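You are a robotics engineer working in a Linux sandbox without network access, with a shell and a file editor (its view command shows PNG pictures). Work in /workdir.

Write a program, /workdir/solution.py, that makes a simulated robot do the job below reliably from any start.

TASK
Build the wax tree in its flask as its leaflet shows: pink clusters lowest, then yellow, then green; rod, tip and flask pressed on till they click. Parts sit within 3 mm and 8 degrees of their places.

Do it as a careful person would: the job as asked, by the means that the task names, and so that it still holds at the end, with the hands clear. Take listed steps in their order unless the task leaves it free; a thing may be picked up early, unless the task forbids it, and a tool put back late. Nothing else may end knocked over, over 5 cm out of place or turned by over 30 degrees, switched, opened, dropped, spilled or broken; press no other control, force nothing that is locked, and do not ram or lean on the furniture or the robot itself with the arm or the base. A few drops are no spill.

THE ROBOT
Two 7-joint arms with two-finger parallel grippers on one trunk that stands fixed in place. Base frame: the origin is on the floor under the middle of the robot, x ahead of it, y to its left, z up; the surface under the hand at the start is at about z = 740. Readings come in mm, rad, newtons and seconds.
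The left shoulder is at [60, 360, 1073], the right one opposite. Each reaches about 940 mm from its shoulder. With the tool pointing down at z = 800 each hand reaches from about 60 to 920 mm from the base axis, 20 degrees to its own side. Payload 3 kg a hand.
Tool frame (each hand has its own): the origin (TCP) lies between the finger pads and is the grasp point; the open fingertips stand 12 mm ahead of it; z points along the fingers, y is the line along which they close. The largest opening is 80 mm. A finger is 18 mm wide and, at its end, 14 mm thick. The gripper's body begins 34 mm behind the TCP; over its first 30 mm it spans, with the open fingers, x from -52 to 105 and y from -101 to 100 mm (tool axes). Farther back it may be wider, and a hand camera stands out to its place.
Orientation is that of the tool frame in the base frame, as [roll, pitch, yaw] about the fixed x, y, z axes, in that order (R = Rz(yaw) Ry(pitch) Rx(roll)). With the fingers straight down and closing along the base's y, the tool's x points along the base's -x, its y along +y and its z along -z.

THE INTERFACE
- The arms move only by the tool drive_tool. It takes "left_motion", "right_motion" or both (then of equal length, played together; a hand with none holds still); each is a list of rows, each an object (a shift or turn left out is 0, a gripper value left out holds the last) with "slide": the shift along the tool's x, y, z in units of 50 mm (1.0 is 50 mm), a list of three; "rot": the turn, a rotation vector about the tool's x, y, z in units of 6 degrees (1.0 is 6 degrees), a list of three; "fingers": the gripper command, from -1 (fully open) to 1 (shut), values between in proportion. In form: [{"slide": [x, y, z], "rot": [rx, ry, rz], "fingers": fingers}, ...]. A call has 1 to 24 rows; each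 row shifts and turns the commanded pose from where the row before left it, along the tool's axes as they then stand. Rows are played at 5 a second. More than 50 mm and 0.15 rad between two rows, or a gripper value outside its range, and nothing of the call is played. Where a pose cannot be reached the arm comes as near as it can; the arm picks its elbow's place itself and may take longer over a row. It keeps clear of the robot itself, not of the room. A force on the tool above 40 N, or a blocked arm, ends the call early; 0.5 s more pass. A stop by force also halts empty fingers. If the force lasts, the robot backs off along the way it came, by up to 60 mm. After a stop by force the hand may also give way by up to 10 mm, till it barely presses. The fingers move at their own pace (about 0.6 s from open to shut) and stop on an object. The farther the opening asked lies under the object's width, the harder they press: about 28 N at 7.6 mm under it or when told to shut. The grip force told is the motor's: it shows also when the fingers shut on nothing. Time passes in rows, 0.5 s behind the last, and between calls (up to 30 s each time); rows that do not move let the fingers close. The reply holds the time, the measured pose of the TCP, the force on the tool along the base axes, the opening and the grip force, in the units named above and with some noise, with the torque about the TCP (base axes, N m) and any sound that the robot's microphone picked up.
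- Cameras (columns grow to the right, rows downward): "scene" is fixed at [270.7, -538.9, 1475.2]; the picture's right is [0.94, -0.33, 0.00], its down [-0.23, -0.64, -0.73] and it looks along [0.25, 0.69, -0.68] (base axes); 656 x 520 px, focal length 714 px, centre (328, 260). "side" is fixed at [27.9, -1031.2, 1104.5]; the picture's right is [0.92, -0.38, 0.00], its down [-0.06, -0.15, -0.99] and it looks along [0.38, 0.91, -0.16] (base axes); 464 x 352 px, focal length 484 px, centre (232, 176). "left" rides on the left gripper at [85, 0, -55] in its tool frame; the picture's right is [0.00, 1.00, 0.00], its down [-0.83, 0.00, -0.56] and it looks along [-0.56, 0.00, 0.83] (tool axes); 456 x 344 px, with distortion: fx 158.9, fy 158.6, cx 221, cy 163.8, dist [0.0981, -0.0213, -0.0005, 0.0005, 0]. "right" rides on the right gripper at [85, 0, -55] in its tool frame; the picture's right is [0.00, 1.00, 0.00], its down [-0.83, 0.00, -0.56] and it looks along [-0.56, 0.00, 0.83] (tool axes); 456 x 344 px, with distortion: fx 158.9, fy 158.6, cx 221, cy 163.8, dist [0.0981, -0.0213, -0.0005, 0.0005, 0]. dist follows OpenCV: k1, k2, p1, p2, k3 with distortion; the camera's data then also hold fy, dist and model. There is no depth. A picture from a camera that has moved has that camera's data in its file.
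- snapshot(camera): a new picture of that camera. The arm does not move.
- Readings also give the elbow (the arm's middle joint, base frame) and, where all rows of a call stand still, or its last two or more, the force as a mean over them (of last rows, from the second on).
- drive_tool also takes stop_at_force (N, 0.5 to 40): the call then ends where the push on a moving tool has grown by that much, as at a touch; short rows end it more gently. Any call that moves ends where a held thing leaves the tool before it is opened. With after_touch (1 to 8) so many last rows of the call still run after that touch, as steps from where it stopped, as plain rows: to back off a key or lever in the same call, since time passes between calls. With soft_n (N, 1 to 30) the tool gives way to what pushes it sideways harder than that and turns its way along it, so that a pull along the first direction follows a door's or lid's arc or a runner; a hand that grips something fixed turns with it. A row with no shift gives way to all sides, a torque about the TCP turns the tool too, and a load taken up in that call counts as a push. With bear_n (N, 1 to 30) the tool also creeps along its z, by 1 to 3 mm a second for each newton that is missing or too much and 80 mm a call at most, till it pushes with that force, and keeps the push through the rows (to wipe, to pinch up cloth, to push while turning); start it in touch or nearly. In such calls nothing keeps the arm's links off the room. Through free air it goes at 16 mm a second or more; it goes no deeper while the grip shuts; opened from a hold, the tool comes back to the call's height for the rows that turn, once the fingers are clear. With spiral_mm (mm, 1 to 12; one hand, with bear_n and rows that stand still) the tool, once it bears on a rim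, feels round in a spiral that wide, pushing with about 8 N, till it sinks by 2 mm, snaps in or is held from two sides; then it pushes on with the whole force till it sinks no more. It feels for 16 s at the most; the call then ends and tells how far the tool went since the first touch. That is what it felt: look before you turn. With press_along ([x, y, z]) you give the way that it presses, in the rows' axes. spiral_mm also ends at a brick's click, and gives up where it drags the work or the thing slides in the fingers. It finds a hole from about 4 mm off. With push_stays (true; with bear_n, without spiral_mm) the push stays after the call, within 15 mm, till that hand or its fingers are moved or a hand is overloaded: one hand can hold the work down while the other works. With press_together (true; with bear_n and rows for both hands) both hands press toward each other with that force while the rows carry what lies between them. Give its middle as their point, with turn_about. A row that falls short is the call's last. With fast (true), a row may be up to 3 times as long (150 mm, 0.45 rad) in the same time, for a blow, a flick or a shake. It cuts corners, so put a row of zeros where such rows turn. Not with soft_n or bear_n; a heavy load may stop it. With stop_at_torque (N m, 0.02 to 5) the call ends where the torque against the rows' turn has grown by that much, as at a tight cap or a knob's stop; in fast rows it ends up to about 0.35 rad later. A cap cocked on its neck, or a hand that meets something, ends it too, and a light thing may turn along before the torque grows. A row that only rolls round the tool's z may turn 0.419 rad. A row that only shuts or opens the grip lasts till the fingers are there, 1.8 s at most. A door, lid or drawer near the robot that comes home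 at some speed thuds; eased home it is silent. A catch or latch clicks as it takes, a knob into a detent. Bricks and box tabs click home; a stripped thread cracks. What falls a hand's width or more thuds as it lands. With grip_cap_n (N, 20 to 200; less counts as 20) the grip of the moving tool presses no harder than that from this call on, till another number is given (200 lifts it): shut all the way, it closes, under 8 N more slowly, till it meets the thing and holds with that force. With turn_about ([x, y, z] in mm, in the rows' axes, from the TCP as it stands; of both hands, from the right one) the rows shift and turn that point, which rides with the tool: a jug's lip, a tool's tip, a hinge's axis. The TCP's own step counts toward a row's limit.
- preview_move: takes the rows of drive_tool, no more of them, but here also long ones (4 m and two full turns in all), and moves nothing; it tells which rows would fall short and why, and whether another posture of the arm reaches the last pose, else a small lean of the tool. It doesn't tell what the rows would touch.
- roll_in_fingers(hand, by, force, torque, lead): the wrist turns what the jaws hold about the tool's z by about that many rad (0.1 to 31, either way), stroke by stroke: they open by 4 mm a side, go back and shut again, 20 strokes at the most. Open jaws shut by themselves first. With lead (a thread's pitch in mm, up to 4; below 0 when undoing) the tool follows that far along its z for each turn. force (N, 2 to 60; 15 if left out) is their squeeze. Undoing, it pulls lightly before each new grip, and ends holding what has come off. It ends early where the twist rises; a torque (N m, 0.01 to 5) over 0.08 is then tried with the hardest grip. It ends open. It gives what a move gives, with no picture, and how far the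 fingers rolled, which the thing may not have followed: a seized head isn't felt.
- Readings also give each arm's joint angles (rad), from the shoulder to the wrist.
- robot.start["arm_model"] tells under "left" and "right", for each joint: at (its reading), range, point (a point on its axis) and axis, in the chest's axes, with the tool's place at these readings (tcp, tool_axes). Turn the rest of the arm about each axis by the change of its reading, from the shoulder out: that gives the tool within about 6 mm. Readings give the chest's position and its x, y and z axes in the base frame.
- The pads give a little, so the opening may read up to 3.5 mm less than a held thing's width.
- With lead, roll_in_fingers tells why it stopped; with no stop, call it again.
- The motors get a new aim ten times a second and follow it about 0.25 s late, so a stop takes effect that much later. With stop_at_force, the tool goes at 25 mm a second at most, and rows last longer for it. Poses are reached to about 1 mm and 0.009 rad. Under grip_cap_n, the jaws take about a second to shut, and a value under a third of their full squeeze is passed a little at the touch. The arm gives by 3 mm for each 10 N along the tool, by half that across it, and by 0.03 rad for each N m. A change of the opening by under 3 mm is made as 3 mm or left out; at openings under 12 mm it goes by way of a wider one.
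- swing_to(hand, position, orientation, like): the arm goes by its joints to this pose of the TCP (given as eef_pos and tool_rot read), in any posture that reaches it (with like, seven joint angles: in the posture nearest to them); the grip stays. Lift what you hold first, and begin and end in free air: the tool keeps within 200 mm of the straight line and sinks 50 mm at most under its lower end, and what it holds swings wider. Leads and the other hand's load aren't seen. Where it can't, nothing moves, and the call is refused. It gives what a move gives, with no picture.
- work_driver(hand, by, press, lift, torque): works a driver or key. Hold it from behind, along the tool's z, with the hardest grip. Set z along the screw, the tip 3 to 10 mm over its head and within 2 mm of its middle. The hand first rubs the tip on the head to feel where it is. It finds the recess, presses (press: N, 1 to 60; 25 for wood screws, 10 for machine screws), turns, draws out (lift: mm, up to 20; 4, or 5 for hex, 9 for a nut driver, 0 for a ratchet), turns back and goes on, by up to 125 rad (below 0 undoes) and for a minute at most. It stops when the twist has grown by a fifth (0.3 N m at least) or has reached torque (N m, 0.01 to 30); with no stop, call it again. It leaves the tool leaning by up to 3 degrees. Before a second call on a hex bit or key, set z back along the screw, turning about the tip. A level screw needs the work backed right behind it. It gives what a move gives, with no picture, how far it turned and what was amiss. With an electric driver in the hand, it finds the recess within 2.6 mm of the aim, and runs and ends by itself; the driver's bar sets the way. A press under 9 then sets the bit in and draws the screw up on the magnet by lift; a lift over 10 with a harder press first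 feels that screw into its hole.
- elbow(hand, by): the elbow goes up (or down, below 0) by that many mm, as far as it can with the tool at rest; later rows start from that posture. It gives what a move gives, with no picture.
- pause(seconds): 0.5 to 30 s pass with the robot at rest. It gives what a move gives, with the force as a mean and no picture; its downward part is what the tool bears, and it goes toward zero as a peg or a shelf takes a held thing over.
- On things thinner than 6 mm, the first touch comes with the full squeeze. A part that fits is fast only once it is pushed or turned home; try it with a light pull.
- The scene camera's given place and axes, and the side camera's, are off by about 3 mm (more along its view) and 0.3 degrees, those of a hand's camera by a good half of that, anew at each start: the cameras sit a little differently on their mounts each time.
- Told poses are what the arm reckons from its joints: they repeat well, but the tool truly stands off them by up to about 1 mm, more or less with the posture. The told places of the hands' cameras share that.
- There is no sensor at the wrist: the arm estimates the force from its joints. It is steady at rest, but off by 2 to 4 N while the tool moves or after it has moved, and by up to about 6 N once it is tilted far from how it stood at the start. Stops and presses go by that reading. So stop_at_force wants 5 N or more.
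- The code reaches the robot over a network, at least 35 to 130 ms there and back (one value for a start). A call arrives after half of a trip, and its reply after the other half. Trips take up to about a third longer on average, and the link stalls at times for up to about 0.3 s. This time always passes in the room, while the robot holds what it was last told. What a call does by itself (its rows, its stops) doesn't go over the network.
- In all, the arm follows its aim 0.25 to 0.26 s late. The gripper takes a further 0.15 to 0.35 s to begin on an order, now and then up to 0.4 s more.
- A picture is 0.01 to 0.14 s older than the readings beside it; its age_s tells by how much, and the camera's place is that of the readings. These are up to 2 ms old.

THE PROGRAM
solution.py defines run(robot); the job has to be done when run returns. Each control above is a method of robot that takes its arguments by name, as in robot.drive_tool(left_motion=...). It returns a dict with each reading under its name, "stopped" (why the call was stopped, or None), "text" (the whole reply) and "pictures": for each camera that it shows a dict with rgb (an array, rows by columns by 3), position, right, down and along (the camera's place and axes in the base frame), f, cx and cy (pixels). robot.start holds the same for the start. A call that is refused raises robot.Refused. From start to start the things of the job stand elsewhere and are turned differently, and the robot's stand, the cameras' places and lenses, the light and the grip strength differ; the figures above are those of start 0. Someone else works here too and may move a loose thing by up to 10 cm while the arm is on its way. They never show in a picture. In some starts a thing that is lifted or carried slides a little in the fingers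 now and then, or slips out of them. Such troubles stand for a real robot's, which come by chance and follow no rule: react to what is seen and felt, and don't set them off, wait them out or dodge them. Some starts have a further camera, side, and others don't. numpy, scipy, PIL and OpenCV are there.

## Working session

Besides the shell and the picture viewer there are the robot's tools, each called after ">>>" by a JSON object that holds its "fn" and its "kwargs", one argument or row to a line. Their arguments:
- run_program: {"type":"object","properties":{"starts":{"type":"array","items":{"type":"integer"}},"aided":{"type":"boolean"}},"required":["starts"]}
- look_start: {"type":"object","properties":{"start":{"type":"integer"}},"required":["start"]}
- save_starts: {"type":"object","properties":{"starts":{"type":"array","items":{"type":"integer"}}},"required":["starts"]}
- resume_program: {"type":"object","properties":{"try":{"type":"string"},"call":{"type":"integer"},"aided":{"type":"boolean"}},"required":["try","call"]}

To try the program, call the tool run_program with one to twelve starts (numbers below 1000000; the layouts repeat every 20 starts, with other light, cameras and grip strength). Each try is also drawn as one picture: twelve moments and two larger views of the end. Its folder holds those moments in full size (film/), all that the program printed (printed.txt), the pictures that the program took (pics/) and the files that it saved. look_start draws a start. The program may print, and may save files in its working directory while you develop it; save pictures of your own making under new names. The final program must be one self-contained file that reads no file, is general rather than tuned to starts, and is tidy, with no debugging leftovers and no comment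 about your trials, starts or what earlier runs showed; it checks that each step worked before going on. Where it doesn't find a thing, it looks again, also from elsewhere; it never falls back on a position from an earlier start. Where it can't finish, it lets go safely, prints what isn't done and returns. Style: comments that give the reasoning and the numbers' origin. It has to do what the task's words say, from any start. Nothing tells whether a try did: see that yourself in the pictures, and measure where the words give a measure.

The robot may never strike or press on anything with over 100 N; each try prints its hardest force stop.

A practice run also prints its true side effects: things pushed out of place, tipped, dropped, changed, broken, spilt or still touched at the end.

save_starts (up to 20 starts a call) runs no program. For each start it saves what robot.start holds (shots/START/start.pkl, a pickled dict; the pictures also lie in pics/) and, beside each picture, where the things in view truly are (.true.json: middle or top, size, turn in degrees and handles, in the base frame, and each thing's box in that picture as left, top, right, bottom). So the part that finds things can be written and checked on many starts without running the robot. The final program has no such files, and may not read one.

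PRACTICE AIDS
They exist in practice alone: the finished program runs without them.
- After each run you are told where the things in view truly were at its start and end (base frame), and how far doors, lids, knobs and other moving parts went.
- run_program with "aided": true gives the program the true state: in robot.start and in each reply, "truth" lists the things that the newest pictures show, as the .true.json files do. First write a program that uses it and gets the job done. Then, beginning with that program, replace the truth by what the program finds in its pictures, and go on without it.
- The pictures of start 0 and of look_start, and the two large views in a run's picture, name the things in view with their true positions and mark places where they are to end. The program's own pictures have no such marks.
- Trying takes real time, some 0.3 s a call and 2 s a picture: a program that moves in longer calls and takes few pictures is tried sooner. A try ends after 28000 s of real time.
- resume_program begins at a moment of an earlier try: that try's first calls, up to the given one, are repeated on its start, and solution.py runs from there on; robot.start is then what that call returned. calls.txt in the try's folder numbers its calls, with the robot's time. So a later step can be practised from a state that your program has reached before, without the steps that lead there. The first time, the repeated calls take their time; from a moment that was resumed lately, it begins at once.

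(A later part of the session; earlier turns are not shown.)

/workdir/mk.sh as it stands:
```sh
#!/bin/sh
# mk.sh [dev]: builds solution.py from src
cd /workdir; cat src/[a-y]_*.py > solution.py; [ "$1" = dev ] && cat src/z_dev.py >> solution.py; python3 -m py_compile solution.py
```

```bash
cd /workdir && cat src/e_arm.py src/f_plan.py
```

```text
# ------------------------------------------------------------------------------------------- arm
class Retry(Exception):
    """Something is not as it was thought to be: look round again and begin the step anew."""


class Arm:
    """One arm: its kinematics, its moves, its jaws and what they hold."""

    def __init__(self, robot, side):
        self.robot, self.side = robot, side
        model = robot.start['arm_model'][side]
        chest = pose(robot.start['chest position'], np.transpose(robot.start['chest axes']))
        self.zero, self.limits = np.array(model['at']), np.array(model['range'])
        self.axes = np.array(model['axis']) @ chest[:3, :3].T
        self.axes /= np.linalg.norm(self.axes, axis=1, keepdims=True)
        self.pivots = place(chest, np.array(model['point']))
        self.zero_tool = chest @ pose(model['tcp'], Rotation.from_matrix(
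            np.transpose(model['tool_axes'])).as_matrix())
        self.mount = np.zeros(6)    # the camera's offset, see calibrate()
        self.wall = np.inf          # y of the wall on the left
        self.load = {}              # held part -> its frame in the tool's axes
        self.clicked = False
        self.grip = None            # how the load is held
        self.taken = None           # the tool's pose and the opening when it was taken
        self.read(robot.start)

    def links(self, joints):
        """How each link has moved from where the arm's model has it."""
        frames, frame = [], np.eye(4)
        for axes, pivot in zip(turn(self.axes * (joints - self.zero)[:, None]), self.pivots):
            frame = frame @ pose(pivot - axes @ pivot, axes)
            frames.append(frame)
        return frames

    def tool_at(self, joints):
        return self.links(joints)[-1] @ self.zero_tool

    def forearm(self, joints):
        """Middles of balls of 55 that hold the forearm's ends, both of which bulge to its left."""
        links = self.links(joints)
        return np.vstack([place(links[3], self.pivots[3] + np.outer([0, 85], self.axes[3])),
                          place(links[4], self.pivots[5] + np.outer([0, 80], self.axes[5]))])

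    def slack(self, joints):
        """How far the nearest joint is from the end of its useful range.
        The arm is stretched at an elbow of 0.47; with the forearm rolled far it moves badly."""
        return min(*(joints - self.limits[:, 0] - 0.05), *(self.limits[:, 1] - joints - 0.05),
                   joints[3] - 0.52, 1.56 - abs(joints[4]))

    def reach(self, tool, joints, fixed=None):
        """Moves all joints but the fixed one as little as may be till the tool has that pose.
        Returns them, or None where the pose is out of reach."""
        joints = joints.copy()
        for _ in range(40):
            links = np.array(self.links(joints))
            now = links[-1] @ self.zero_tool
            error = np.append((tool - now)[:3, 3] / 300, turn_of(tool[:3, :3] @ now[:3, :3].T))
            if np.abs(error).max() < 3e-4:
                return joints if self.slack(joints) > 0 else None
            axes = np.einsum('ijk,ik->ij', links[:, :3, :3], self.axes)
            levers = now[:3, 3] - np.einsum('ijk,ik->ij', links[:, :3, :3], self.pivots) - links[:, :3, 3]
            slopes = np.hstack([np.cross(axes, levers) / 300, axes]) * (np.arange(7) != fixed)[:, None]
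            step = np.linalg.solve(slopes @ slopes.T + 1e-3 * np.eye(7), slopes @ error)
            joints += step / max(1, np.abs(step).max() / 0.4)
        return None

    def solve(self, tool):
        """Joint angles for the tool's pose with the elbow straight up, or None if out of reach."""
        offset = tool[:3, 3] - self.pivots[0]
        bearing = np.arctan2(offset[1], offset[0])
        middle = self.limits[6].mean()
        roll = wrap(np.arctan2(-tool[0, 1], tool[1, 1]) - bearing - middle) + middle
        joints = self.reach(tool, np.array([-bearing, 0.4, 0, 1.9, 0, 0.9, roll]), fixed=2)
        lack = 0 if joints is None else self.forearm(joints)[:, 1].max() + 80 - self.wall
        if lack > 0:
            # Near the wall the elbow swings inward, which turns the bulge back by 110 mm a rad.
            swung = joints + np.array([1.0, 0.2, -1.0, 0, 0, 0, -min(lack / 110, 0.6)])
            swung = self.reach(tool, swung, fixed=6)
            joints = joints if swung is None else swung
        return joints

    def read(self, reply):
        axes = Rotation.from_euler('xyz', reply[self.side + '_tool_rot']).as_matrix()
        self.tool = pose(reply[self.side + '_eef_pos'], axes)
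        self.joints = np.array(reply[self.side + '_joint angles'])
        self.opening = reply[self.side + '_gripper_width']
        self.squeeze = reply[self.side + '_grip_force']
        self.clicked |= any(line.startswith('heard') and ('snap' in line or 'click' in line)
                            for line in reply['text'].splitlines())
        for part, hold in self.load.items():
            part.frame = self.tool @ hold
        return reply['stopped']

    def carrying(self, frame, height=0.0):
        """The tool's pose that has the held part at that frame, or that much over it."""
        hold, = self.load.values()
        return shifted(frame @ np.linalg.inv(hold), height * UP)

    def drive(self, rows, **options):
        """Plays the rows; returns why they were stopped, or None."""
        for first in range(0, len(rows), 24):
            motion = {self.side + '_motion': rows[first:first + 24]}
            stopped = self.read(self.robot.drive_tool(**motion, **options))
            if stopped:
                return stopped
        return None

    def slide(self, target, pace=20.0, **options):
        """Goes straight to the pose, `pace` mm a row, and comes to rest there.

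        The rows are reckoned from the measured pose, so a second slide takes out what the first
        one left. Returns why the move was stopped, or None.
        """
        shift, axes = (target - self.tool)[:3, 3], self.tool[:3, :3]
        swing = turn_of(axes.T @ target[:3, :3])
        count = int(np.ceil(max(np.linalg.norm(shift) / pace, np.linalg.norm(swing) / 0.1, 1)))
        rows = [{'slide': ((axes @ turn(swing * i / count)).T @ shift / count / 50).tolist(),
                 'rot': (swing / count / deg(6)).tolist()} for i in range(count)]
        return self.drive(rows + [{}], **options)

    def go(self, target, pace=20.0, within=3.0, **options):
        """A slide that has to end within that many mm of the pose."""
        for _ in range(4):
            stopped = self.slide(target, pace, **options)
            if stopped:
                raise Retry(stopped)
            miss = distance(target, self.tool)
            if max(miss, 60 * angle_between(target, self.tool)) < within:
                return
        if miss > within + 1.5:
            raise Retry(f'the {self.side} hand stays {miss:.0f} mm short of its aim')

    def swing(self, joints):
        """Goes by the joints, which unlike rows leaves the elbow where it was planned."""
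        target = self.tool_at(joints)
        try:
            stopped = self.read(self.robot.swing_to(
                hand=self.side, position=target[:3, 3].tolist(), like=joints.tolist(),
                orientation=Rotation.from_matrix(target[:3, :3]).as_euler('xyz').tolist()))
        except self.robot.Refused:
            stopped = None
            for between in np.linspace(self.joints, joints, 5)[1:]:
                stopped = stopped or self.slide(self.tool_at(between), 30)
        if stopped:
            raise Retry(stopped)

    def push_home(self):
        """Presses down ever harder till there is a click. Returns whether there was one.

        Push fits take 5 to 25 N, and the arm's estimate of its force is off by up to 6 N.
        """
        down = (-UP @ self.tool[:3, :3]).tolist()
        for force in (12, 18, 24, 30):
            if not self.clicked:
                self.drive([{}] * 6, bear_n=force, press_along=down)
        if not self.clicked:
            self.slide(shifted(self.tool, -14 * UP), 1, stop_at_force=36)
        return self.clicked

    def jaws(self, opening):
        row = {'fingers': float(np.clip(1 - opening / 40, -1, 1))}
        if self.drive([row]):       # a stop may have halted the fingers
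            self.drive([row])

    def clamp(self, width, give):
        """Grips with the full force, or a soft thing by `give` mm. Returns whether the jaws met it."""
        self.jaws(width - give if give else 0)
        return self.squeeze > 2 and max(width - give - 4, 2) < self.opening < width + 2

    def pinch(self, width):
        """Grips wax with 1 to 4 N. Returns whether the jaws met it.

        Wax cracks under the 20 N that come once the opening asked is 1 mm under its width. The
        jaws' least step is 3 mm, though, and is made for an order of 2: so from 2 mm over the
        width an order for just the width takes them in by that 1 mm without asking for it.
        """
        for attempt in range(4):
            self.jaws(width + 2.0 - 0.4 * attempt)
            if self.squeeze < 1.0:
                self.jaws(max(self.opening - 2.2, width - 0.7 - 0.3 * attempt))
            if self.squeeze >= 0.7:
                return True
            self.jaws(width + 6)
        return False


# -------------------------------------------------------------------------------------- planning
# Where the jaws meet a cluster: its length as they read it, and the turns from its long axis at
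# which they close on the tips of its patterns just as they do along that axis.
SPANS = {'pink': (46.2, (0, -32, 32)), 'yellow': (45.0, (0, -24, 24)),
         'green': (46.8, (0, -18, 18, -36, 36))}
HUB_WIDTH = 16.55
YAWS = deg(np.arange(0, 360, 15))


class Grip(NamedTuple):
    """A way to take a part. One that is not good only serves to put the part down elsewhere."""
    cost: float
    frame: np.ndarray       # the part's frame, or one that is the same by the part's symmetry
    hold: np.ndarray        # that frame in the tool's axes
    width: float
    opening: float
    good: bool
    tipping: tuple = ()     # for a part that has to be tipped over first: its way, in its own frame

    def tool(self):
        return self.frame @ np.linalg.inv(self.hold)

    def tipped(self, edge, toward):
        """The same grip, for tipping the part by a quarter turn over that edge of it.
        The table bears it all the way; in the air it would droop in the pads."""
        steps = [pose(edge + UP * min(1, angle), turn(np.cross(UP, toward) * angle))
                 for angle in deg(np.arange(15, 91, 15))]
        return self._replace(tipping=tuple(np.linalg.inv(self.frame) @ steps @ shifted(self.frame, -edge)))

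    def arc(self):
        """The tool's poses while tipping, as far as the hand's body stays off the table."""
        tools = [self.frame @ step @ np.linalg.inv(self.hold) for step in self.tipping]
        return [tool for tool in tools if place(tool, np.vstack(BODY))[:, 2].min() > TABLE + 12]


def fallen_sleeve_grips(part):
    """It is tipped from its side onto its foot, or from its top onto its side, to which it goes
    over at 66 degrees. Where the hand has no room to lean, it is first carried elsewhere."""
    middle, axis = part.middle(), part.frame[:3, 2]

    def grip(height, yaw, pitch, width, good):
        tool = pose(middle + height * UP, hand_axes(yaw, deg(pitch))) @ pose([0, 0, -6])
        return Grip(20 * (not good), part.frame, np.linalg.inv(tool) @ part.frame,
                    width, min(width + 20, 80), good)

    to_foot = np.arctan2(-axis[1], -axis[0])
    for yaw in (to_foot, to_foot + np.pi) if part.lies() else YAWS:
        toward = turn(yaw * UP)[:, 0]
        yield grip(0, yaw, 0, 2 * SLEEVE_RADIUS, False)
        if part.lies():
            yield grip(SLEEVE_RADIUS - 2, yaw + np.pi / 2, 0, SLEEVE_LENGTH, False)
        if toward @ axis < 0.5:
            edge = [*middle[:2], TABLE] + toward * ((part.corners() - middle) @ toward).max()
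            yield grip(0, yaw, -25, 2 * SLEEVE_RADIUS, True).tipped(edge, toward)


def grips(part):
    """All ways to take the part where it is."""
    kind = part.kind

    def grip(cost, frame, height, at, yaw, pitch, width, good=False):
        """The tool, turned so in that frame, with its point `at` on the part's axis."""
        axes, good = hand_axes(yaw, deg(pitch)), good or pitch == 0
        hold = np.linalg.inv(pose(height * UP - axes @ at, axes))
        opening = min(width + (9 if kind in CLUSTERS else 20), 80)
        return Grip(cost + abs(pitch) / 5 + 20 * (not good), frame, hold, width, opening, good)

    if kind in CLUSTERS:
        length, turns = SPANS[kind]
        for yaw in (0, np.pi):
            for off, pitch in itertools.product(turns, (0, 8, -8, 15, -15, 22, -22, 30, -30)):
                # The fingertips stay 1.5 to 2 off the table; leaning pads take hold near their low corner.
                yield grip(abs(off) / 10, part.frame, 2.6 if pitch else 2, (-pitch / 4, 0, 12),
                           yaw + deg(90 + off), pitch, length)
            if kind != 'green':     # the green hooks would wedge on an upright pad
                yield grip(6, part.frame, 2, (0, 0, 12), yaw, 0, HUB_WIDTH)
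            # Only the pads' corners go down between the fans. That leaves 3 mm to the green hooks,
            # which would crack in the jaws, so there it is the last resort.
            for off, pitch in itertools.product((0,) if kind == 'green' else (0, 12, -12), (26, 32, 38)):
                yield grip(25 if kind == 'green' else 5 + abs(off) / 3, part.frame, 7.3, (-5.5, 0, 12),
                           yaw + deg(off), pitch, HUB_WIDTH)
    elif kind == 'flask' and part.lies():
        # Rolled by more than 17 degrees round the flask, the lower finger would meet the table.
        for end, roll in itertools.product((part.frame[:3, 2], -part.frame[:3, 2]), (0, 10, -10, 17, -17)):
            axes = np.stack([-UP, np.cross(end, -UP), end], 1) @ turn(deg(roll) * UP)
            frame = pose(part.middle() - end * FLASK_LENGTH / 2, axes)
            # Leaning out over one end, the hand can stand the flask up by leaning the other way.
            for pitch in (-45, -55, -65):
                yield grip(abs(roll) / 3, frame, FLASK_LENGTH - 13, (0, 0, 2), 0, pitch, 60, True
                           ).tipped(frame[:3, 3] - FLASK_RADIUS * UP, -end)
            for pitch, height in itertools.product((-76, -90), (63, 83, 43)):
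                yield grip(abs(roll) / 3 + abs(height - 63) / 4, frame, height, (0, 0, 6), 0, pitch, 60)
    elif kind == 'flask':
        # Closing across the last grip, whose jaws have centred the flask the other way.
        for yaw in YAWS:
            yield grip(8 * abs(np.cos(yaw)), part.frame, 110, (0, 0, 0), yaw, 0, 60)
    elif kind == 'sleeve' and part.frame[2, 2] < 0.5:
        yield from fallen_sleeve_grips(part)
    elif part.lies():
        # A rod that has fallen goes into the base with the hand level and the camera on top.
        for height in (84, 70, 56):
            yield grip((84 - height) / 4, part.frame, height, (0, 0, 8), np.pi, 90, 10, True)
            yield grip(abs(height - 56) / 4, part.frame, height, (0, 0, 8), 0, -90, 10)
    else:
        # The rod is taken as deep as the palm allows, and the soft sleeve by its wall.
        height, at, width, pitches = {
            'rod': (84, (0, 0, 0), 10, (0,)), 'tip': (3, (0, 0, 12), 16.6, (0, 15, 30, -15)),
            'base': (5, (0, 0, 12), 73, (0, 15)), 'sleeve': (27, (0, 30, 0), 5, (0, 15, -15))}[kind]
        for yaw, pitch in itertools.product(YAWS, pitches):
            slant = abs(part.frame[2, :3] @ hand_axes(yaw)[:, 1])     # the jaws had better close level
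            yield grip(50 * slant, part.frame, height + abs(pitch) / 8, at, yaw, pitch, width)


def twist_tools(middle, yaw, pitches):
    """Poses for pinching a cluster on the rod by its length."""
    return [pose(middle, hand_axes(yaw + side, deg(pitch))) @ pose([0, 0, -7])
            for side in (np.pi / 2, -np.pi / 2) for pitch in pitches]


def hand_pieces(opening, load):
    """(piece in the tool's axes, room that it needs) for the hand and what it holds."""
    near = finger_shape(opening) + [place(hold, np.vstack(part.shape)) for part, hold in load.items()]
    return [(piece, 2.5) for piece in near] + [(piece, 7.0) for piece in BODY]


def wall_gap(arm, joints, tool, pieces, room):
    """Room to spare toward the wall and the leaflet, for the hand and the forearm."""
    corners = place(tool, np.vstack([piece for piece, _ in pieces]))
    return min(room.gap(corners), room.gap(arm.forearm(joints)) - 55) - 7


def things_gap(tool, pieces, tops):
    """Room to spare toward the table and toward the points `tops`, from there upward."""
    gap = place(tool, np.vstack(BODY))[:, 2].min() - TABLE - 7
    for piece, margin in pieces:
        corners = place(tool, piece)
        near = tops[np.all((tops > corners.min(0) - 25), axis=1)
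                    & np.all(tops[:, :2] < corners[:, :2].max(0) + 25, axis=1)]
        if gap >= 0 and len(near):
            faces = ConvexHull(np.vstack([corners, corners + 400 * UP])).equations
            gap = min(gap, (near @ faces[:, :3].T + faces[:, 3]).max(1).min() - margin)
    return gap


def clearance(arm, tool, opening, load, room, tops, then=()):
    """Room to spare, in mm, for the hand to come straight down to the pose; below 0 it can't.

    tops: points on all that it must not touch. then: poses that it has to pass next.
    """
    pieces, gap, joints = hand_pieces(opening, load), np.inf, None
    way = [shifted(tool, height * UP) for height in np.linspace(max(TABLE + 190 - tool[2, 3], 80), 0, 4)]
    if len(then):
        way += [*then, shifted(then[-1], 60 * UP), shifted(then[-1], 120 * UP)]
    for step in way:
        joints = arm.solve(step) if joints is None else arm.reach(step, joints)
        if joints is None or arm.slack(joints) < 0.07:     # a closer look may still turn the aim
            return -np.inf
        gap = min(gap, wall_gap(arm, joints, step, pieces, room))
    for step in (tool, *then):
        gap = min(gap, things_gap(step, pieces, tops)) if gap >= 0 else gap
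    return gap


def grip_gap(arm, grip, room, tops):
    """The clearance of a grip, and of the place to which it tips the part."""
    arc = grip.arc()
    if arc:
        foot = (arc[-1] @ grip.hold)[:3, 3]
        if not room.inside(foot, 50) or np.linalg.norm((tops - foot)[:, :2], axis=1).min() < 45:
            return -1
    return clearance(arm, grip.tool(), grip.opening, {}, room, tops, arc)


def cheapest(options, gap_of):
    """Of (cost, option) pairs the one that is cheapest once tight room counts; None if none fits."""
    best, least = None, np.inf
    for cost, option in sorted(options, key=lambda pair: pair[0]):
        if cost >= least:
            break
        gap = gap_of(*option)
        cost += max(0, 10 - gap)
        if gap >= 0 and cost < least:
            best, least = option, cost
    return best
```

```bash
cd /workdir && cat src/g_bench.py
```

```text
# ----------------------------------------------------------------------------------------- bench
KIT = {'rod': 1, 'base': 1, 'sleeve': 1, 'flask': 1, 'pink': 2, 'tip': 1, 'yellow': 2, 'green': 4}
PARKED = {'left': pose([330, 330, 1120], DOWN), 'right': pose([300, -480, 1120], DOWN)}
MIDDLE = {'left': pose([450, 150, 1080], DOWN), 'right': pose([450, -200, 1080], DOWN)}
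# Two rows of views, from over the leaflet's top (1005) and no nearer the wall than the shoulder.
SURVEY = ([pose([420, y, 1045], hand_axes(0, deg(20))) for y in (340, 120, -100)]
          + [pose([620, y, 1035], hand_axes(0, deg(10))) for y in (-80, 130, 340)])
ELSEWHERE = [(0, 0, 0), (-100, -150, 0), (100, 150, 0), (100, -150, 0), (-100, 150, 0)]
TOUCH = 8.0     # N: the least force stop that the arm's own estimate doesn't set off


def turned(position, yaws=YAWS):
    return [pose(position, turn(yaw * UP)) for yaw in yaws]


def effort(arm, tool):
    """A pose's cost: the turn to it, and a camera that looks toward the robot and the green floor."""
    return 3 * angle_between(arm.tool, tool) + 25 * max(tool[0, 0], 0)


class Bench:
    """The two arms and what they know of the table: looking, moving about, taking and leaving."""

    def __init__(self, robot):
        self.robot = robot
        self.left, self.right = Arm(robot, 'left'), Arm(robot, 'right')
        self.room, self.parts, self.just_surveyed = None, [], False
        self.failed = []        # the tool's poses in grips that were reached for and came to nothing
        self.offsets = itertools.cycle(ELSEWHERE)

    def of(self, kind=None, state=None):
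        return [part for part in self.parts if kind in (None, part.kind) and state in (None, part.state)]

    def tops(self, without=()):
        """Points on everything that stands on the table."""
        return np.vstack([self.room.things] + [part.corners() for part in self.parts
                                               if part not in without and part.state != 'held'])

    # -- moving about

    def lowest(self, arm, tool):
        pieces = hand_pieces(80, arm.load)
        return place(tool, np.vstack([piece for piece, _ in pieces]))[:, 2].min()

    def ceiling(self, arm):
        """The height above which all is free where that arm works, save the leaflet and the wall."""
        if not self.parts:
            return TABLE + 200
        tops = self.tops()
        if arm is self.left:
            tops = tops[tops[:, 1] > self.room.left - KIT_WIDTH]
        return tops[:, 2].max(initial=TABLE + FLASK_LENGTH) + 10

    def hover(self, arm, tool):
        """The pose straight over this one at which hand and load clear everything."""
        return shifted(tool, max(0, self.ceiling(arm) + 20 - self.lowest(arm, tool)) * UP)

    def rise(self, arm):
        target = self.hover(arm, arm.tool)
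        if target[2, 3] > arm.tool[2, 3] + 3:
            arm.go(target, 30, within=8)

    def way_is_free(self, arm, postures):
        pieces, ceiling = hand_pieces(80, arm.load), self.ceiling(arm)
        for start, end in zip(postures, postures[1:]):
            for joints in np.linspace(start, end, 16)[1:-1]:
                tool = arm.tool_at(joints)
                if self.lowest(arm, tool) < ceiling or (
                        self.room and wall_gap(arm, joints, tool, pieces, self.room) < 0):
                    return False
        return True

    def travel(self, arm, tool):
        """Goes up, across, and to rest over the pose. The other arm is put out of the way first."""
        other = self.right if arm is self.left else self.left
        if distance(other.tool, PARKED[other.side]) > 50 and tool is not PARKED[arm.side]:
            self.travel(other, PARKED[other.side])
        self.rise(arm)
        target = self.hover(arm, tool)
        goal = arm.solve(target)
        if goal is None:
            raise Retry(f'the {arm.side} hand cannot get over its aim')
        way = [goal]
        if not self.way_is_free(arm, [arm.joints, goal]):       # turn the hand in mid-air instead
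            middle = arm.solve(MIDDLE[arm.side])[:6]
            way = [np.append(middle, arm.joints[6]), np.append(middle, goal[6]), goal]
        for joints in way:
            if any(part.kind in ('tip', 'flask', 'sleeve') for part in arm.load):
                # Lost at a swing's speed, these would roll far: they go by slow rows.
                for stage in np.linspace(arm.joints, joints, 5)[1:]:
                    arm.go(arm.tool_at(stage), 10, within=10)
                    arm.swing(stage)
            else:
                arm.swing(joints)
        arm.go(target)

    def best_pose(self, arm, tools, tops, opening=80):
        """Of these poses for the empty hand, the nearest that has room; None if none has."""
        best = cheapest([(effort(arm, tool), (tool,)) for tool in tools],
                        lambda tool: clearance(arm, tool, opening, {}, self.room, tops))
        return best and best[0]

    # -- looking

    def look(self, arm):
        picture = self.robot.snapshot(camera=arm.side)['pictures'][arm.side]
        view = View(picture, arm.tool, arm.opening, arm.mount)
        view.scenery = self.room.scenery() if self.room else {}
        return view

    def views(self, arm, tools):
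        views = []
        for tool in tools:
            self.travel(arm, tool)
            views.append(self.look(arm))
        return views

    def view_from(self, tools):
        """A view from the best of these poses, or from over it."""
        arm = self.left
        tool = self.best_pose(arm, tools, self.tops())
        if tool is None:
            tool = self.best_pose(arm, [self.hover(arm, tool) for tool in tools], self.tops())
        if tool is None:
            raise Retry('the hand has no room to look')
        self.travel(arm, tool)
        arm.jaws(80)
        arm.go(tool, stop_at_force=TOUCH)
        return self.look(arm)

    def close_views(self, arm, offset):
        """Three views round a point near the middle of the small parts."""
        small = [part.middle() for part in self.parts if part.kind in CLUSTERS]
        spot = np.median(small or [MIDDLE['left'][:3, 3]], axis=0) + offset
        most_left = self.room.left - 230 if arm is self.left else 100
        spot = np.clip(spot, [440, 0, TABLE], [max(self.room.leaflet[0, 3] - 130, 440), most_left, TABLE])
        return self.views(arm, [pose(spot, hand_axes(yaw)) for yaw in deg([60, -30, -120])])

    def besides(self, part):
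        return [other for other in self.parts if other is not part]

    def seen(self, part, view):
        """How much of the part that view can show, from 0 to 1."""
        return Window(view, part.outline(), self.besides(part), 0).seen

    def measure(self, part, views, free, reach=6.0, others=None):
        """The frame that the views give the part, which has to be about where it was thought."""
        probe = part.outline()
        overlap = fit(probe, views, others or self.besides(part), free, reach) or 0
        least = 0.25 if probe.kind == 'rim' else 0.5    # a rim is lost where the leaflet is behind it
        if overlap < least or distance(probe.frame, part.frame) > 2 * reach:
            raise Retry(f'the {part.kind} is not where it should be')
        return probe.frame

    def check_load(self, view, slack=3.0):
        """The part must still sit in the left hand as it was taken, or have slid straight down.
        Against the far background its outline reads some 1 mm off, so less than 2 is let be."""
        arm, (part,) = self.left, self.left.load
        if self.seen(part, view) < 0.35:
            return
        window = Window(view, part.outline(), self.besides(part), 20)
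        drop = max(np.arange(0, 36, 1.0), key=lambda drop: window.overlap(shifted(part.frame, -drop * UP)))
        slid = Part(part.kind, shifted(part.frame, -drop * UP * (drop >= 2)), part.shape)
        if distance(self.measure(slid, [view], 'xy', 4, self.besides(part)), slid.frame) > slack:
            raise Retry(f'the {part.kind} has shifted in the fingers')
        part.frame, arm.load[part] = slid.frame, np.linalg.inv(arm.tool) @ slid.frame

    def swap_ends(self, sleeve, views):
        """Turns the sleeve's frame end for end if that fits the views better, and says so.
        Only a close look through it tells: the true way round then gains 0.03 or more."""
        ends = Part('sleeve', sleeve.frame), Part('sleeve', sleeve.frame @ END_FOR_END)
        kept, swapped = (fit(end, views, self.besides(sleeve), free_axes(end), 3) or 0 for end in ends)
        if swapped < kept + 0.005:
            return False
        sleeve.frame = ends[1].frame
        return True

    def inspect(self, view):
        """Someone else may have moved a part into the hand's way: those in full view are checked."""
        for part in self.of(state='loose'):
            if np.linalg.norm(part.middle() - view.position) < 330 and self.seen(part, view) > 0.9:
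                self.measure(part, [view], 'xy')

    def find_kit(self, views):
        """Finds anew all that is loose, and the base with whatever has been built on it."""
        self.parts = [part for part in self.parts if part.state != 'loose']
        for base in self.of('base', 'built'):
            for found in find('base', 1, views, self.room, self.of(state='held')):
                if distance(found.frame, base.frame) > 8:
                    self.shift_tree((found.frame - base.frame)[:3, 3])
        for kind, count in KIT.items():
            if len(self.of(kind)) < count:
                self.parts += find(kind, count - len(self.of(kind)), views, self.room, self.parts)

    def shift_tree(self, shift):
        for part in self.of(state='built'):
            part.frame = shifted(part.frame, [shift[0], shift[1], 0])

    def survey(self):
        """Finds the kit and maps the rest; each time, the close views are taken from elsewhere."""
        for _ in range(3):
            views, first = self.views(self.left, SURVEY), self.room is None
            if first:
                self.room = Room(views)
                self.left.wall = self.room.wall
                for view in views:
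                    view.scenery = self.room.scenery()
            self.find_kit(views)
            views += self.close_views(self.left, next(self.offsets))
            if first:
                self.left.mount = calibrate(views, self.parts)
            self.find_kit(views)
            if len(self.parts) == sum(KIT.values()):
                break
        self.room.map_things(views, self.parts)
        self.just_surveyed = True

    # -- taking and leaving

    def choose(self, parts, without=()):
        """The best (arm, part, grip) for any of these parts, or None. The right arm only fetches."""
        tops = {part: self.tops([part, *without]) for part in parts}

        def failures(tool):
            return sum(distance(tool, other) < 30 and angle_between(tool, other) < deg(25)
                       for other in self.failed)

        options = [(grip.cost + 40 * (arm is self.right) + 20 * failures(grip.tool()), (arm, part, grip))
                   for arm in (self.left, self.right) for part in parts for grip in grips(part)]
        return cheapest(options, lambda arm, part, grip: grip_gap(arm, grip, self.room, tops[part]))

    def blocker(self, parts):
        """The choice of a grip on a loose part that is in the way of all grips on one of these."""
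        for part in parts:
            gaps = {other: np.linalg.norm(other.middle() - part.middle())
                    for other in self.of(state='loose') if other is not part and other.kind != 'rod'}
            near = sorted((other for other in gaps if gaps[other] < 200), key=gaps.get)
            for count, other in enumerate(near, 1):
                if self.choose([part], near[:count]):
                    return self.choose([other])
        return None

    def take(self, arm, part, grip):
        """Looks from the side and then from close above the grip, and shuts the jaws on the part.

        A view is sure only of what lies across it. The jaws will centre the part across the
        second view, so it is the first that decides how well the part is known in the hand.
        Returns False where the close look has shown that the part needs another grip.
        """
        def aim(height=0.0):
            return shifted(part.frame @ np.linalg.inv(grip.hold), height * UP)

        if not arm.mount.any():
            arm.mount = calibrate(self.close_views(arm, 0), self.parts)
        part.frame, middle = grip.frame, part.middle()
        sides = [self.hover(arm, spun(aim(), yaw, middle)) for yaw in deg([90, -90])]
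        side = self.best_pose(arm, sides, self.tops()) if grip.good and not grip.tipping else None
        views = self.views(arm, [aim() if side is None else side])
        if not self.just_surveyed:
            self.inspect(views[0])
        self.just_surveyed = False
        part.frame = self.measure(part, views, free_axes(part), 8)
        self.failed.append(aim())       # till it has worked
        self.travel(arm, aim())
        arm.jaws(grip.opening)
        fingertips = place(aim(), np.vstack(finger_shape(grip.opening)))[:, 2].min()
        above = part.corners()[:, 2].max() + 12 - fingertips
        arm.go(aim(above), stop_at_force=TOUCH)
        views.append(self.look(arm))
        if part.kind == 'sleeve' and grip.good and self.swap_ends(part, views):
            self.failed.pop()
            return False
        # With two sides, a free height takes up what shadows add to the outline's lower edge.
        part.frame = self.measure(part, views, free_axes(part) + 'z' * (side is not None), 3)
        part.frame[2, 3] = grip.frame[2, 3]
        arm.go(aim(above - 6), within=0.8, stop_at_force=TOUCH)
        arm.go(aim(), within=0.8, stop_at_force=TOUCH)
        # Both rubber parts push back with some 6 N or more when squeezed by so much.
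        give = {'base': 8, 'sleeve': 0.38 * grip.width * (grip.width > 10)}.get(part.kind, 0)
        if not (arm.pinch(grip.width) if part.kind in CLUSTERS else arm.clamp(grip.width, give)):
            arm.jaws(grip.opening)
            raise Retry(f'the jaws missed the {part.kind}')
        self.failed.pop()
        hold = np.linalg.inv(arm.tool) @ part.frame
        hold[1, 3] = grip.hold[1, 3]        # the jaws have centred it
        arm.grip = grip._replace(frame=part.frame, hold=hold)
        arm.load, arm.taken, part.state = {part: hold}, (arm.tool, arm.opening), 'held'
        return True

    def tip_over(self, arm):
        part, = arm.load
        for tool in arm.grip.arc():
            arm.go(tool, 12, within=4)
        arm.slide(shifted(arm.tool, -5 * UP), 2, stop_at_force=6)
        part.frame = shifted(arm.grip.frame @ arm.grip.tipping[-1], -UP)
        self.release(arm, 'loose')

    def release(self, arm, state):
        """Opens just enough to come free, and goes up."""
        part, = arm.load
        arm.load, part.state = {}, state
        arm.jaws(arm.grip.opening)
        arm.go(shifted(arm.tool, 30 * UP), 10)
        self.rise(arm)

    def free_spots(self, margin):
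        """Places on the table in easy reach, those with the most room round them first."""
        spots = GRID[::4, ::4].reshape(-1, 3) + TABLE * UP
        spots = spots[self.room.inside(spots, margin) & (spots[:, 1] > self.room.left - KIT_WIDTH + 100)]
        room = cKDTree(self.tops()[:, :2]).query(spots[:, :2])[0]
        reach = np.linalg.norm((spots - self.left.pivots[0])[:, :2], axis=1)
        cost = (-np.minimum(room, 150) + np.maximum(abs(reach - 520) - 130, 0)
                + np.maximum(spots[:, 1] - self.room.left + 200, 0)
                + np.maximum(spots[:, 0] - self.room.leaflet[0, 3] + 160, 0)
                + np.linalg.norm((spots - self.left.tool[:3, 3])[:, :2], axis=1) / 20)
        return spots[np.argsort(cost)][:150]

    def setting(self, arm, frames, without=(), allowed=lambda frame: True):
        """Of these frames for the held part, that which the hand reaches best; None if none."""
        tops = self.tops(without)

        def gap(frame):
            room = clearance(arm, arm.carrying(frame), arm.grip.opening, arm.load, self.room, tops)
            return room if room < 0 or allowed(frame) else -1

        best = cheapest([(effort(arm, arm.carrying(frame)), (frame,)) for frame in frames], gap)
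        return best and best[0]

    def put_down(self, arm, suits=lambda spot: True):
        """Puts the held part at a free spot from which the left hand can take it well.
        Returns whether there was one; if not, the part goes back to where it was taken."""
        (part, hold), = arm.load.items()
        rest, margin = (LYING[part.kind], 130) if abs(hold[2, 2]) < 0.3 else (np.eye(4), 80)
        rest = END_FOR_END if hold[2, 2] > 0.3 else rest
        tops, taken = self.tops(), []

        def handy(frame):
            return any(grip_gap(self.left, grip, self.room, tops) > 6
                       for grip in grips(Part(part.kind, frame)) if grip.good and grip.cost < 12)

        for spot in self.free_spots(margin):
            if any(np.linalg.norm(spot - other) < 70 for other in taken) or not suits(spot):
                continue
            frame = self.setting(arm, [frame @ rest for frame in turned(spot)], allowed=handy)
            if frame is None:
                continue
            self.travel(arm, arm.carrying(frame))
            view = self.look(arm)
            ground = np.vstack([circle(radius, 0) for radius in (10, 20, 30, 40)]) + spot
            shown = view.open & (cv2.dilate(view.draw([part.corners()]), np.ones((15, 15))) == 0)
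            if view.sample(shown * (1 - view.mask('table')), ground).sum() > 8:
                taken.append(spot)
                continue
            arm.go(arm.carrying(frame, 30), stop_at_force=TOUCH)    # the part may have slid down
            # A gentle grip cannot feel the table; a firm one goes on till it does.
            arm.slide(arm.carrying(frame, 0.5 if part.kind in CLUSTERS else -4), 2, stop_at_force=6)
            part.frame = pose([*part.frame[:2, 3], frame[2, 3]], frame[:3, :3])
            self.release(arm, 'loose')
            return True
        self.put_back(arm)
        return False

    def put_back(self, arm):
        """Lowers the held part where it was taken, till it touches."""
        tool, _ = arm.taken
        self.travel(arm, tool)
        arm.go(self.hover(arm, tool), within=0.8)
        arm.slide(tool, 3, stop_at_force=6)
        self.release(arm, 'loose')

    def fetch(self, kind):
        """Gets a part of that kind into the left hand, in a grip that can set it in its place."""
        if self.of(kind, 'held'):
            return self.of(kind, 'held')[0]
        for _ in range(8):
            parts = self.of(kind, 'loose')
            choice = self.choose(parts) or self.blocker(parts)
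            if choice is None:
                break
            arm, part, grip = choice
            if not self.take(arm, part, grip):
                continue
            if grip.tipping:
                self.tip_over(arm)
                continue
            arm.go(shifted(arm.tool, 25 * UP), 8)
            self.rise(arm)
            if part in parts and arm is self.left and grip.good:
                return part
            self.put_down(arm)
        raise Retry(f'no {kind} lies where it can be taken')
```

```bash
cd /workdir && cat src/h_job.py; ./mk.sh; ls -la solution.py
```

```text
# ------------------------------------------------------------------------------------------- job
# The leaflet's order, and the height of each part's foot over the table in the finished tree: the
# base's floor is 6 thick, the lowest hub rests 14 up the rod, the tip covers 8 of the rod, and the
# sleeve 12 of the flask.
ORDER = ['base', 'rod'] + ['pink'] * 2 + ['yellow'] * 2 + ['green'] * 4 + ['tip', 'flask', 'sleeve']
SEATS = [0, 6, *(20 + HUB * np.arange(8)), 6 + ROD_LENGTH - 8, 6, 6 + FLASK_LENGTH - 12]
# How far over its seat a part rests when it has missed the mouth, and at most when it has found
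# it. The rod's fit grips from the very mouth, so there the two cannot be told apart.
FITS = {'rod': (10, 13), 'tip': (8, 6.5), 'flask': (9, 4.5), 'sleeve': (12, 4)}
# To pinch a low cluster the hand leans so far that the rod passes its palm.
TWIST_PITCHES = ((0,), (40, 45, 50), (-45, -55))


class Job(Bench):
    """The leaflet's steps. add() takes the next one and check() looks at what it has done."""

    def __init__(self, robot):
        super().__init__(robot)
        self.pressed = set()        # the kinds that have been felt or heard to go home

    def built(self, kind):
        return self.of(kind, 'built')[0]

    def progress(self):
        return len(self.of(state='built'))

    def stack(self):
        return sorted((part for part in self.of(state='built') if part.kind in CLUSTERS),
                      key=lambda part: part.frame[2, 3])

    def deviations(self):
        """Each cluster's yaw less the quarter turns that it ought to have from the lowest."""
        yaws = np.array([yaw_of(part.frame) - level * np.pi / 2 for level, part in enumerate(self.stack())])
        return yaws[0] + wrap(yaws - yaws[0], np.pi)

    def seat(self):
        """Where the next part's foot belongs."""
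        return self.built('base').frame[:3, 3] + SEATS[self.progress()] * UP

    # -- adding a part

    def suits(self, foot):
        """Whether the hand can work at a tree there from all sides, and still take every part."""
        loose = [part for part in self.of(state='loose') if part.kind not in ('base', 'rod')]
        fixed = np.vstack([self.room.things, cylinder(37, 0, 15) + foot,
                           place(pose(foot + 6 * UP), np.vstack(SHAPES['rod']))])
        tops = np.vstack([fixed] + [part.corners() for part in loose])
        for yaw in YAWS[:12:2]:
            upright = twist_tools(foot + 90 * UP, yaw, (0,))
            leaning = twist_tools(foot + (SEATS[3] + 5) * UP, yaw, np.hstack(TWIST_PITCHES[1:]))
            if not all(any(clearance(self.left, tool, 56, {}, self.room, tops) > 2 for tool in tools)
                       for tools in (upright, leaning)):
                return False
        tops = np.vstack([fixed, cylinder(24, 60, 108) + foot, circle(8, 124) + foot])
        return all(any(grip_gap(arm, grip, self.room, tops) > 3
                       for arm in (self.left, self.right) for grip in grips(part))
                   for part in loose if np.linalg.norm(part.middle() - foot) < 250)

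    def set_base(self):
        if not self.of('base'):
            raise Retry('the base is not in view')
        if not self.suits(self.of('base')[0].frame[:3, 3]):
            self.fetch('base')
            self.put_down(self.left, self.suits)
        self.of('base')[0].state = 'built'

    def bring(self, frames):
        """Carries the held part to above the best of these frames, which is returned.
        A last look from there shows whether the part has slid or the tree has been moved."""
        frame = self.setting(self.left, frames, self.of(state='built'))
        if frame is None:
            raise Retry('the hand has no room at the tree')
        self.travel(self.left, self.left.carrying(frame))
        view, base = self.look(self.left), self.built('base')
        self.check_load(view)
        if self.seen(base, view) > 0.35:
            self.measure(base, [view], 'xy', 3)
        return frame

    def press(self, kind):
        """Lowers a part onto its seat and presses it home; the sleeve only has to rest there.

        The flask's seat is tight and low, so it is felt for in a spiral. The others catch their
        part from 1.7 mm off, but sideways force would drag or tip the light base: where such a
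        part has missed, it is lifted and tried on a ring round that place.
        """
        arm, part, (mouth, inside) = self.left, self.fetch(kind), FITS[kind]
        frame = self.bring(turned(self.seat()))

        def missed():
            return part.frame[2, 3] > frame[2, 3] + inside

        arm.clicked = False
        for offset in [0 * UP, *circle(2.0, 0, 6)[[0, 3, 1, 4, 2, 5]]]:
            aim = shifted(frame, offset)
            arm.go(arm.carrying(aim, mouth + 10), within=0.5, stop_at_force=TOUCH)
            if not (arm.slide(arm.carrying(aim, -8), 2, stop_at_force=TOUCH) or arm.clicked):
                raise Retry(f'the {kind} has met nothing')
            if missed():
                self.check_load(self.look(arm), 5)      # or has it only slid down in the fingers?
            if missed() and kind == 'flask':
                arm.drive([{}] * 3, bear_n=10, spiral_mm=3)
            if not missed() and (kind == 'sleeve' or arm.push_home()):
                break
            arm.go(shifted(arm.tool, mouth * UP), 4)
        else:
            raise Retry(f'the {kind} did not go home')
        self.shift_tree(offset)
        self.pressed.add(kind)
        part.frame = aim
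        self.release(arm, 'built')

    def thread(self, kind):
        """Puts a cluster over the rod's end and lets it slide home.

        The palm would not pass the rod anyway, and a cluster that is led down rubs on the rod,
        which shakes those below out of line. Only the first is led as far as the palm allows.
        """
        arm, part, level = self.left, self.fetch(kind), len(self.stack())
        yaws = self.deviations().mean() + level * np.pi / 2 + np.array([0, np.pi]) if level else YAWS
        frame = self.bring(turned(self.built('rod').frame[:3, 3] + (ROD_LENGTH - 10) * UP, yaws))
        arm.go(arm.carrying(frame, 13), within=0.5, stop_at_force=TOUCH)
        arm.go(arm.carrying(frame), 3, within=1.5, stop_at_force=TOUCH)
        self.check_load(self.look(arm), 5)      # had it missed the rod, that would have pushed it
        if not level:
            arm.go(arm.carrying(frame, -33), 4, within=1.5, stop_at_force=TOUCH)
        part.frame = pose(self.seat(), frame[:3, :3])
        self.release(arm, 'built')

    def add(self):
        kind = ORDER[self.progress()]
        if kind == 'base':
            self.set_base()
        elif kind in CLUSTERS:
            self.thread(kind)
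        else:
            self.press(kind)

    # -- checking it

    def side_views(self, height):
        """Two views at right angles, with the open fingers over the base at that height. They
        are taken along the tree's axes, so the arm errs in them as it does when threading."""
        spot = self.built('base').frame[:3, 3] + height * UP
        axis = self.deviations().mean() if self.stack() else deg(45)
        sides = [[pose(spot, hand_axes(axis + side + half)) for half in (0, np.pi)]
                 for side in (0, np.pi / 2)]
        sides.sort(key=lambda tools: -abs(tools[0][:3, 0] @ self.left.tool[:3, 0]))
        return [self.view_from(tools) for tools in sides]

    def follow_rod(self):
        """Measures the rod's upper end, which is what the parts must meet."""
        rod, views = self.built('rod'), self.side_views(SEATS[1] + ROD_LENGTH - 5)
        bare = SHAPES['rod'][2 + len(self.stack()):]
        rest = Part('rod', rod.frame, SHAPES['rod'][1:2] + bare[:-5])    # red too, so it is masked
        frame = self.measure(Part('rod', rod.frame, bare[-6:]), views, 'xyz', 4, [rest] + self.besides(rod))
        self.shift_tree((frame - rod.frame)[:3, 3])
        rod.frame = frame

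    def read_turns(self):
        """Measures the clusters' yaws in a view down the rod. Returns whether the top one is there.

        The top one may have spun by any angle as it fell, and so may the one that it fell on. The
        top one matches by 0.65 to 0.9, which is 0.4 or more better than its not being there. Deeper
        down only the yellow ones show well enough to be followed, and those by small steps.
        """
        lens = self.built('rod').frame[:3, 3] + (ROD_LENGTH + 60) * UP
        view = self.view_from([pose(lens, hand_axes(yaw, deg(15))) @ pose([-85, 0, 55]) for yaw in YAWS])
        for depth, part in enumerate(self.stack()[::-1]):
            if depth < (4 if part.kind == 'yellow' else 2):
                reach, play = 90 if depth < 2 else 8, 0 if depth else 2.5
                matches, without, shift = match_turns(part, view, self.of(state='built'), play)
                if depth == 0 and matches.max() < max(without + 0.2, 0.45):
                    return False
                view.position = view.position - shift
                angle = deg(np.argmax(matches[90 - reach:90 + reach]) - reach)
                part.frame = spun(part.frame, angle, part.middle())
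        return True

    def twist(self, level, angle):
        """Pinches a cluster on the rod and turns it, and with it those that rest on it. It is
        lifted a little, so as not to drag those below; under the tip the stack has 1 mm of play."""
        arm, stack = self.left, self.stack()
        part, tops = stack[level], self.tops(stack)
        width, middle = SPANS[part.kind][0], part.frame[:3, 3] + 5 * UP
        for pitches in TWIST_PITCHES:
            tool = self.best_pose(arm, twist_tools(middle, yaw_of(part.frame), pitches), tops, width + 9)
            if tool is not None:
                break
        else:
            return
        self.travel(arm, tool)
        arm.jaws(width + 9)
        arm.go(shifted(tool, 15 * UP), within=0.8, stop_at_force=TOUCH)
        arm.go(tool, 8, within=0.6, stop_at_force=TOUCH)
        if arm.pinch(width):
            lifted = shifted(arm.tool, (0.6 if self.of('tip', 'built') else 1.5) * UP)
            for aim in (lifted, lifted, spun(lifted, angle, middle)):
                arm.slide(aim, stop_at_force=TOUCH)
            for above in stack[level:]:
                above.frame = spun(above.frame, angle, middle)
        arm.jaws(width + 10)
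        arm.go(shifted(arm.tool, 30 * UP), 10)

    def align(self, allowed):
        """Turns the lowest cluster that is more than `allowed` degrees out of line with those
        below it, or up to 5 deeper down, where it is less well seen. Returns whether none was."""
        if not self.read_turns():
            self.parts.remove(self.stack()[-1])
            raise Retry('the cluster is not on the rod')
        yaws = self.deviations()
        for level in range(1, len(yaws)):
            error, depth = yaws[level] - yaws[:level].mean(), len(yaws) - 1 - level
            if abs(error) > deg(max(allowed, min(2.5 + 0.6 * depth, 5))):
                self.twist(level, -error)
                return False
        return True

    def check_seat(self, part):
        """Measures the base, tip, flask or sleeve. One that isn't home is taken to be set anew."""
        top = part.corners()[:, 2].max() - TABLE
        views = self.side_views(max(top + 25 * (part.kind != 'tip'), ROD_LENGTH))
        try:
            frame = self.measure(part, views, 'xyz', 6)
        except Retry:
            self.parts.remove(part)
            raise
        if part.kind == 'base' or (part.kind in self.pressed and frame[2, 3] < part.frame[2, 3] + 3):
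            self.shift_tree((frame - part.frame)[:3, 3])
        else:
            print(f'The {part.kind} is not home.')
            part.frame, part.state = frame, 'loose'

    def check(self):
        """Looks at the part that was added last, and learns from it where the tree now stands.
        The tip's click can shake the clusters, and turning one can drag the base. The task allows
        8 degrees, which are drawn on where turning does not help."""
        kind = ORDER[self.progress() - 1]
        for allowed in (2.5, 2.5, 3, 3, 4, 5, 6, 7):
            if kind == 'rod' or kind in CLUSTERS:
                self.follow_rod()
            elif self.of(kind, 'built'):
                self.check_seat(self.built(kind))
            if kind not in (*CLUSTERS, 'tip') or self.align(allowed):
                return
        raise Retry('a cluster stays out of line')

    # -- when a step has failed

    def let_go(self, keep=()):
        """Gets the hands clear, and empty but for these kinds."""
        for arm in (self.left, self.right):
            if arm.load and arm.opening < arm.taken[1] - 2:       # the jaws have run on: it is gone
                self.release(arm, 'loose')
            if arm is self.left and arm.joints[2] > 0.4:           # the elbow is out toward the wall
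                arm.read(self.robot.elbow(hand=arm.side, by=60))
            self.rise(arm)
            kinds = [part.kind for part in arm.load if part.kind not in keep]
            if kinds == ['rod']:        # it cannot be stood on the table
                self.put_back(arm)
            elif kinds:
                self.put_down(arm)

    def recover(self):
        """Finds everything anew. If the next part is nowhere on the table, it may have fallen
        into its place, so it is taken to be there till check() has looked."""
        self.let_go(keep=['rod'])
        self.survey()
        for kind in ORDER[max(self.progress(), 2):self.progress() + 1]:
            if len(self.of(kind)) < KIT[kind]:
                self.parts.append(Part(kind, pose(self.seat())))
                self.parts[-1].state = 'built'


def run(robot):
    job, done, tries, lost = Job(robot), 0, 0, True
    try:
        while done < len(ORDER):
            try:
                if lost:
                    job.recover()
                else:
                    job.add()
                job.check()
                lost, tries = False, 0 if job.progress() > done else tries + 1
                done = job.progress()
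            except (Retry, robot.Refused) as trouble:
                print(f'Step {done + 1} ({ORDER[done]}): {trouble}.')
                lost, tries = True, tries + 1
            if tries > 14:
                raise Unfinished(f'the {ORDER[done]} could not be put in its place')
        print('The tree stands in its flask.')
    except Unfinished as trouble:
        print(f'Not done: {", ".join(ORDER[done:])}; {trouble}.')
    try:
        job.let_go()
    except (Retry, robot.Refused) as trouble:
        print(f'The hands could not be cleared: {trouble}.')
-rw-r--r-- 1 agent agent 83747 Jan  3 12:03 solution.py
```

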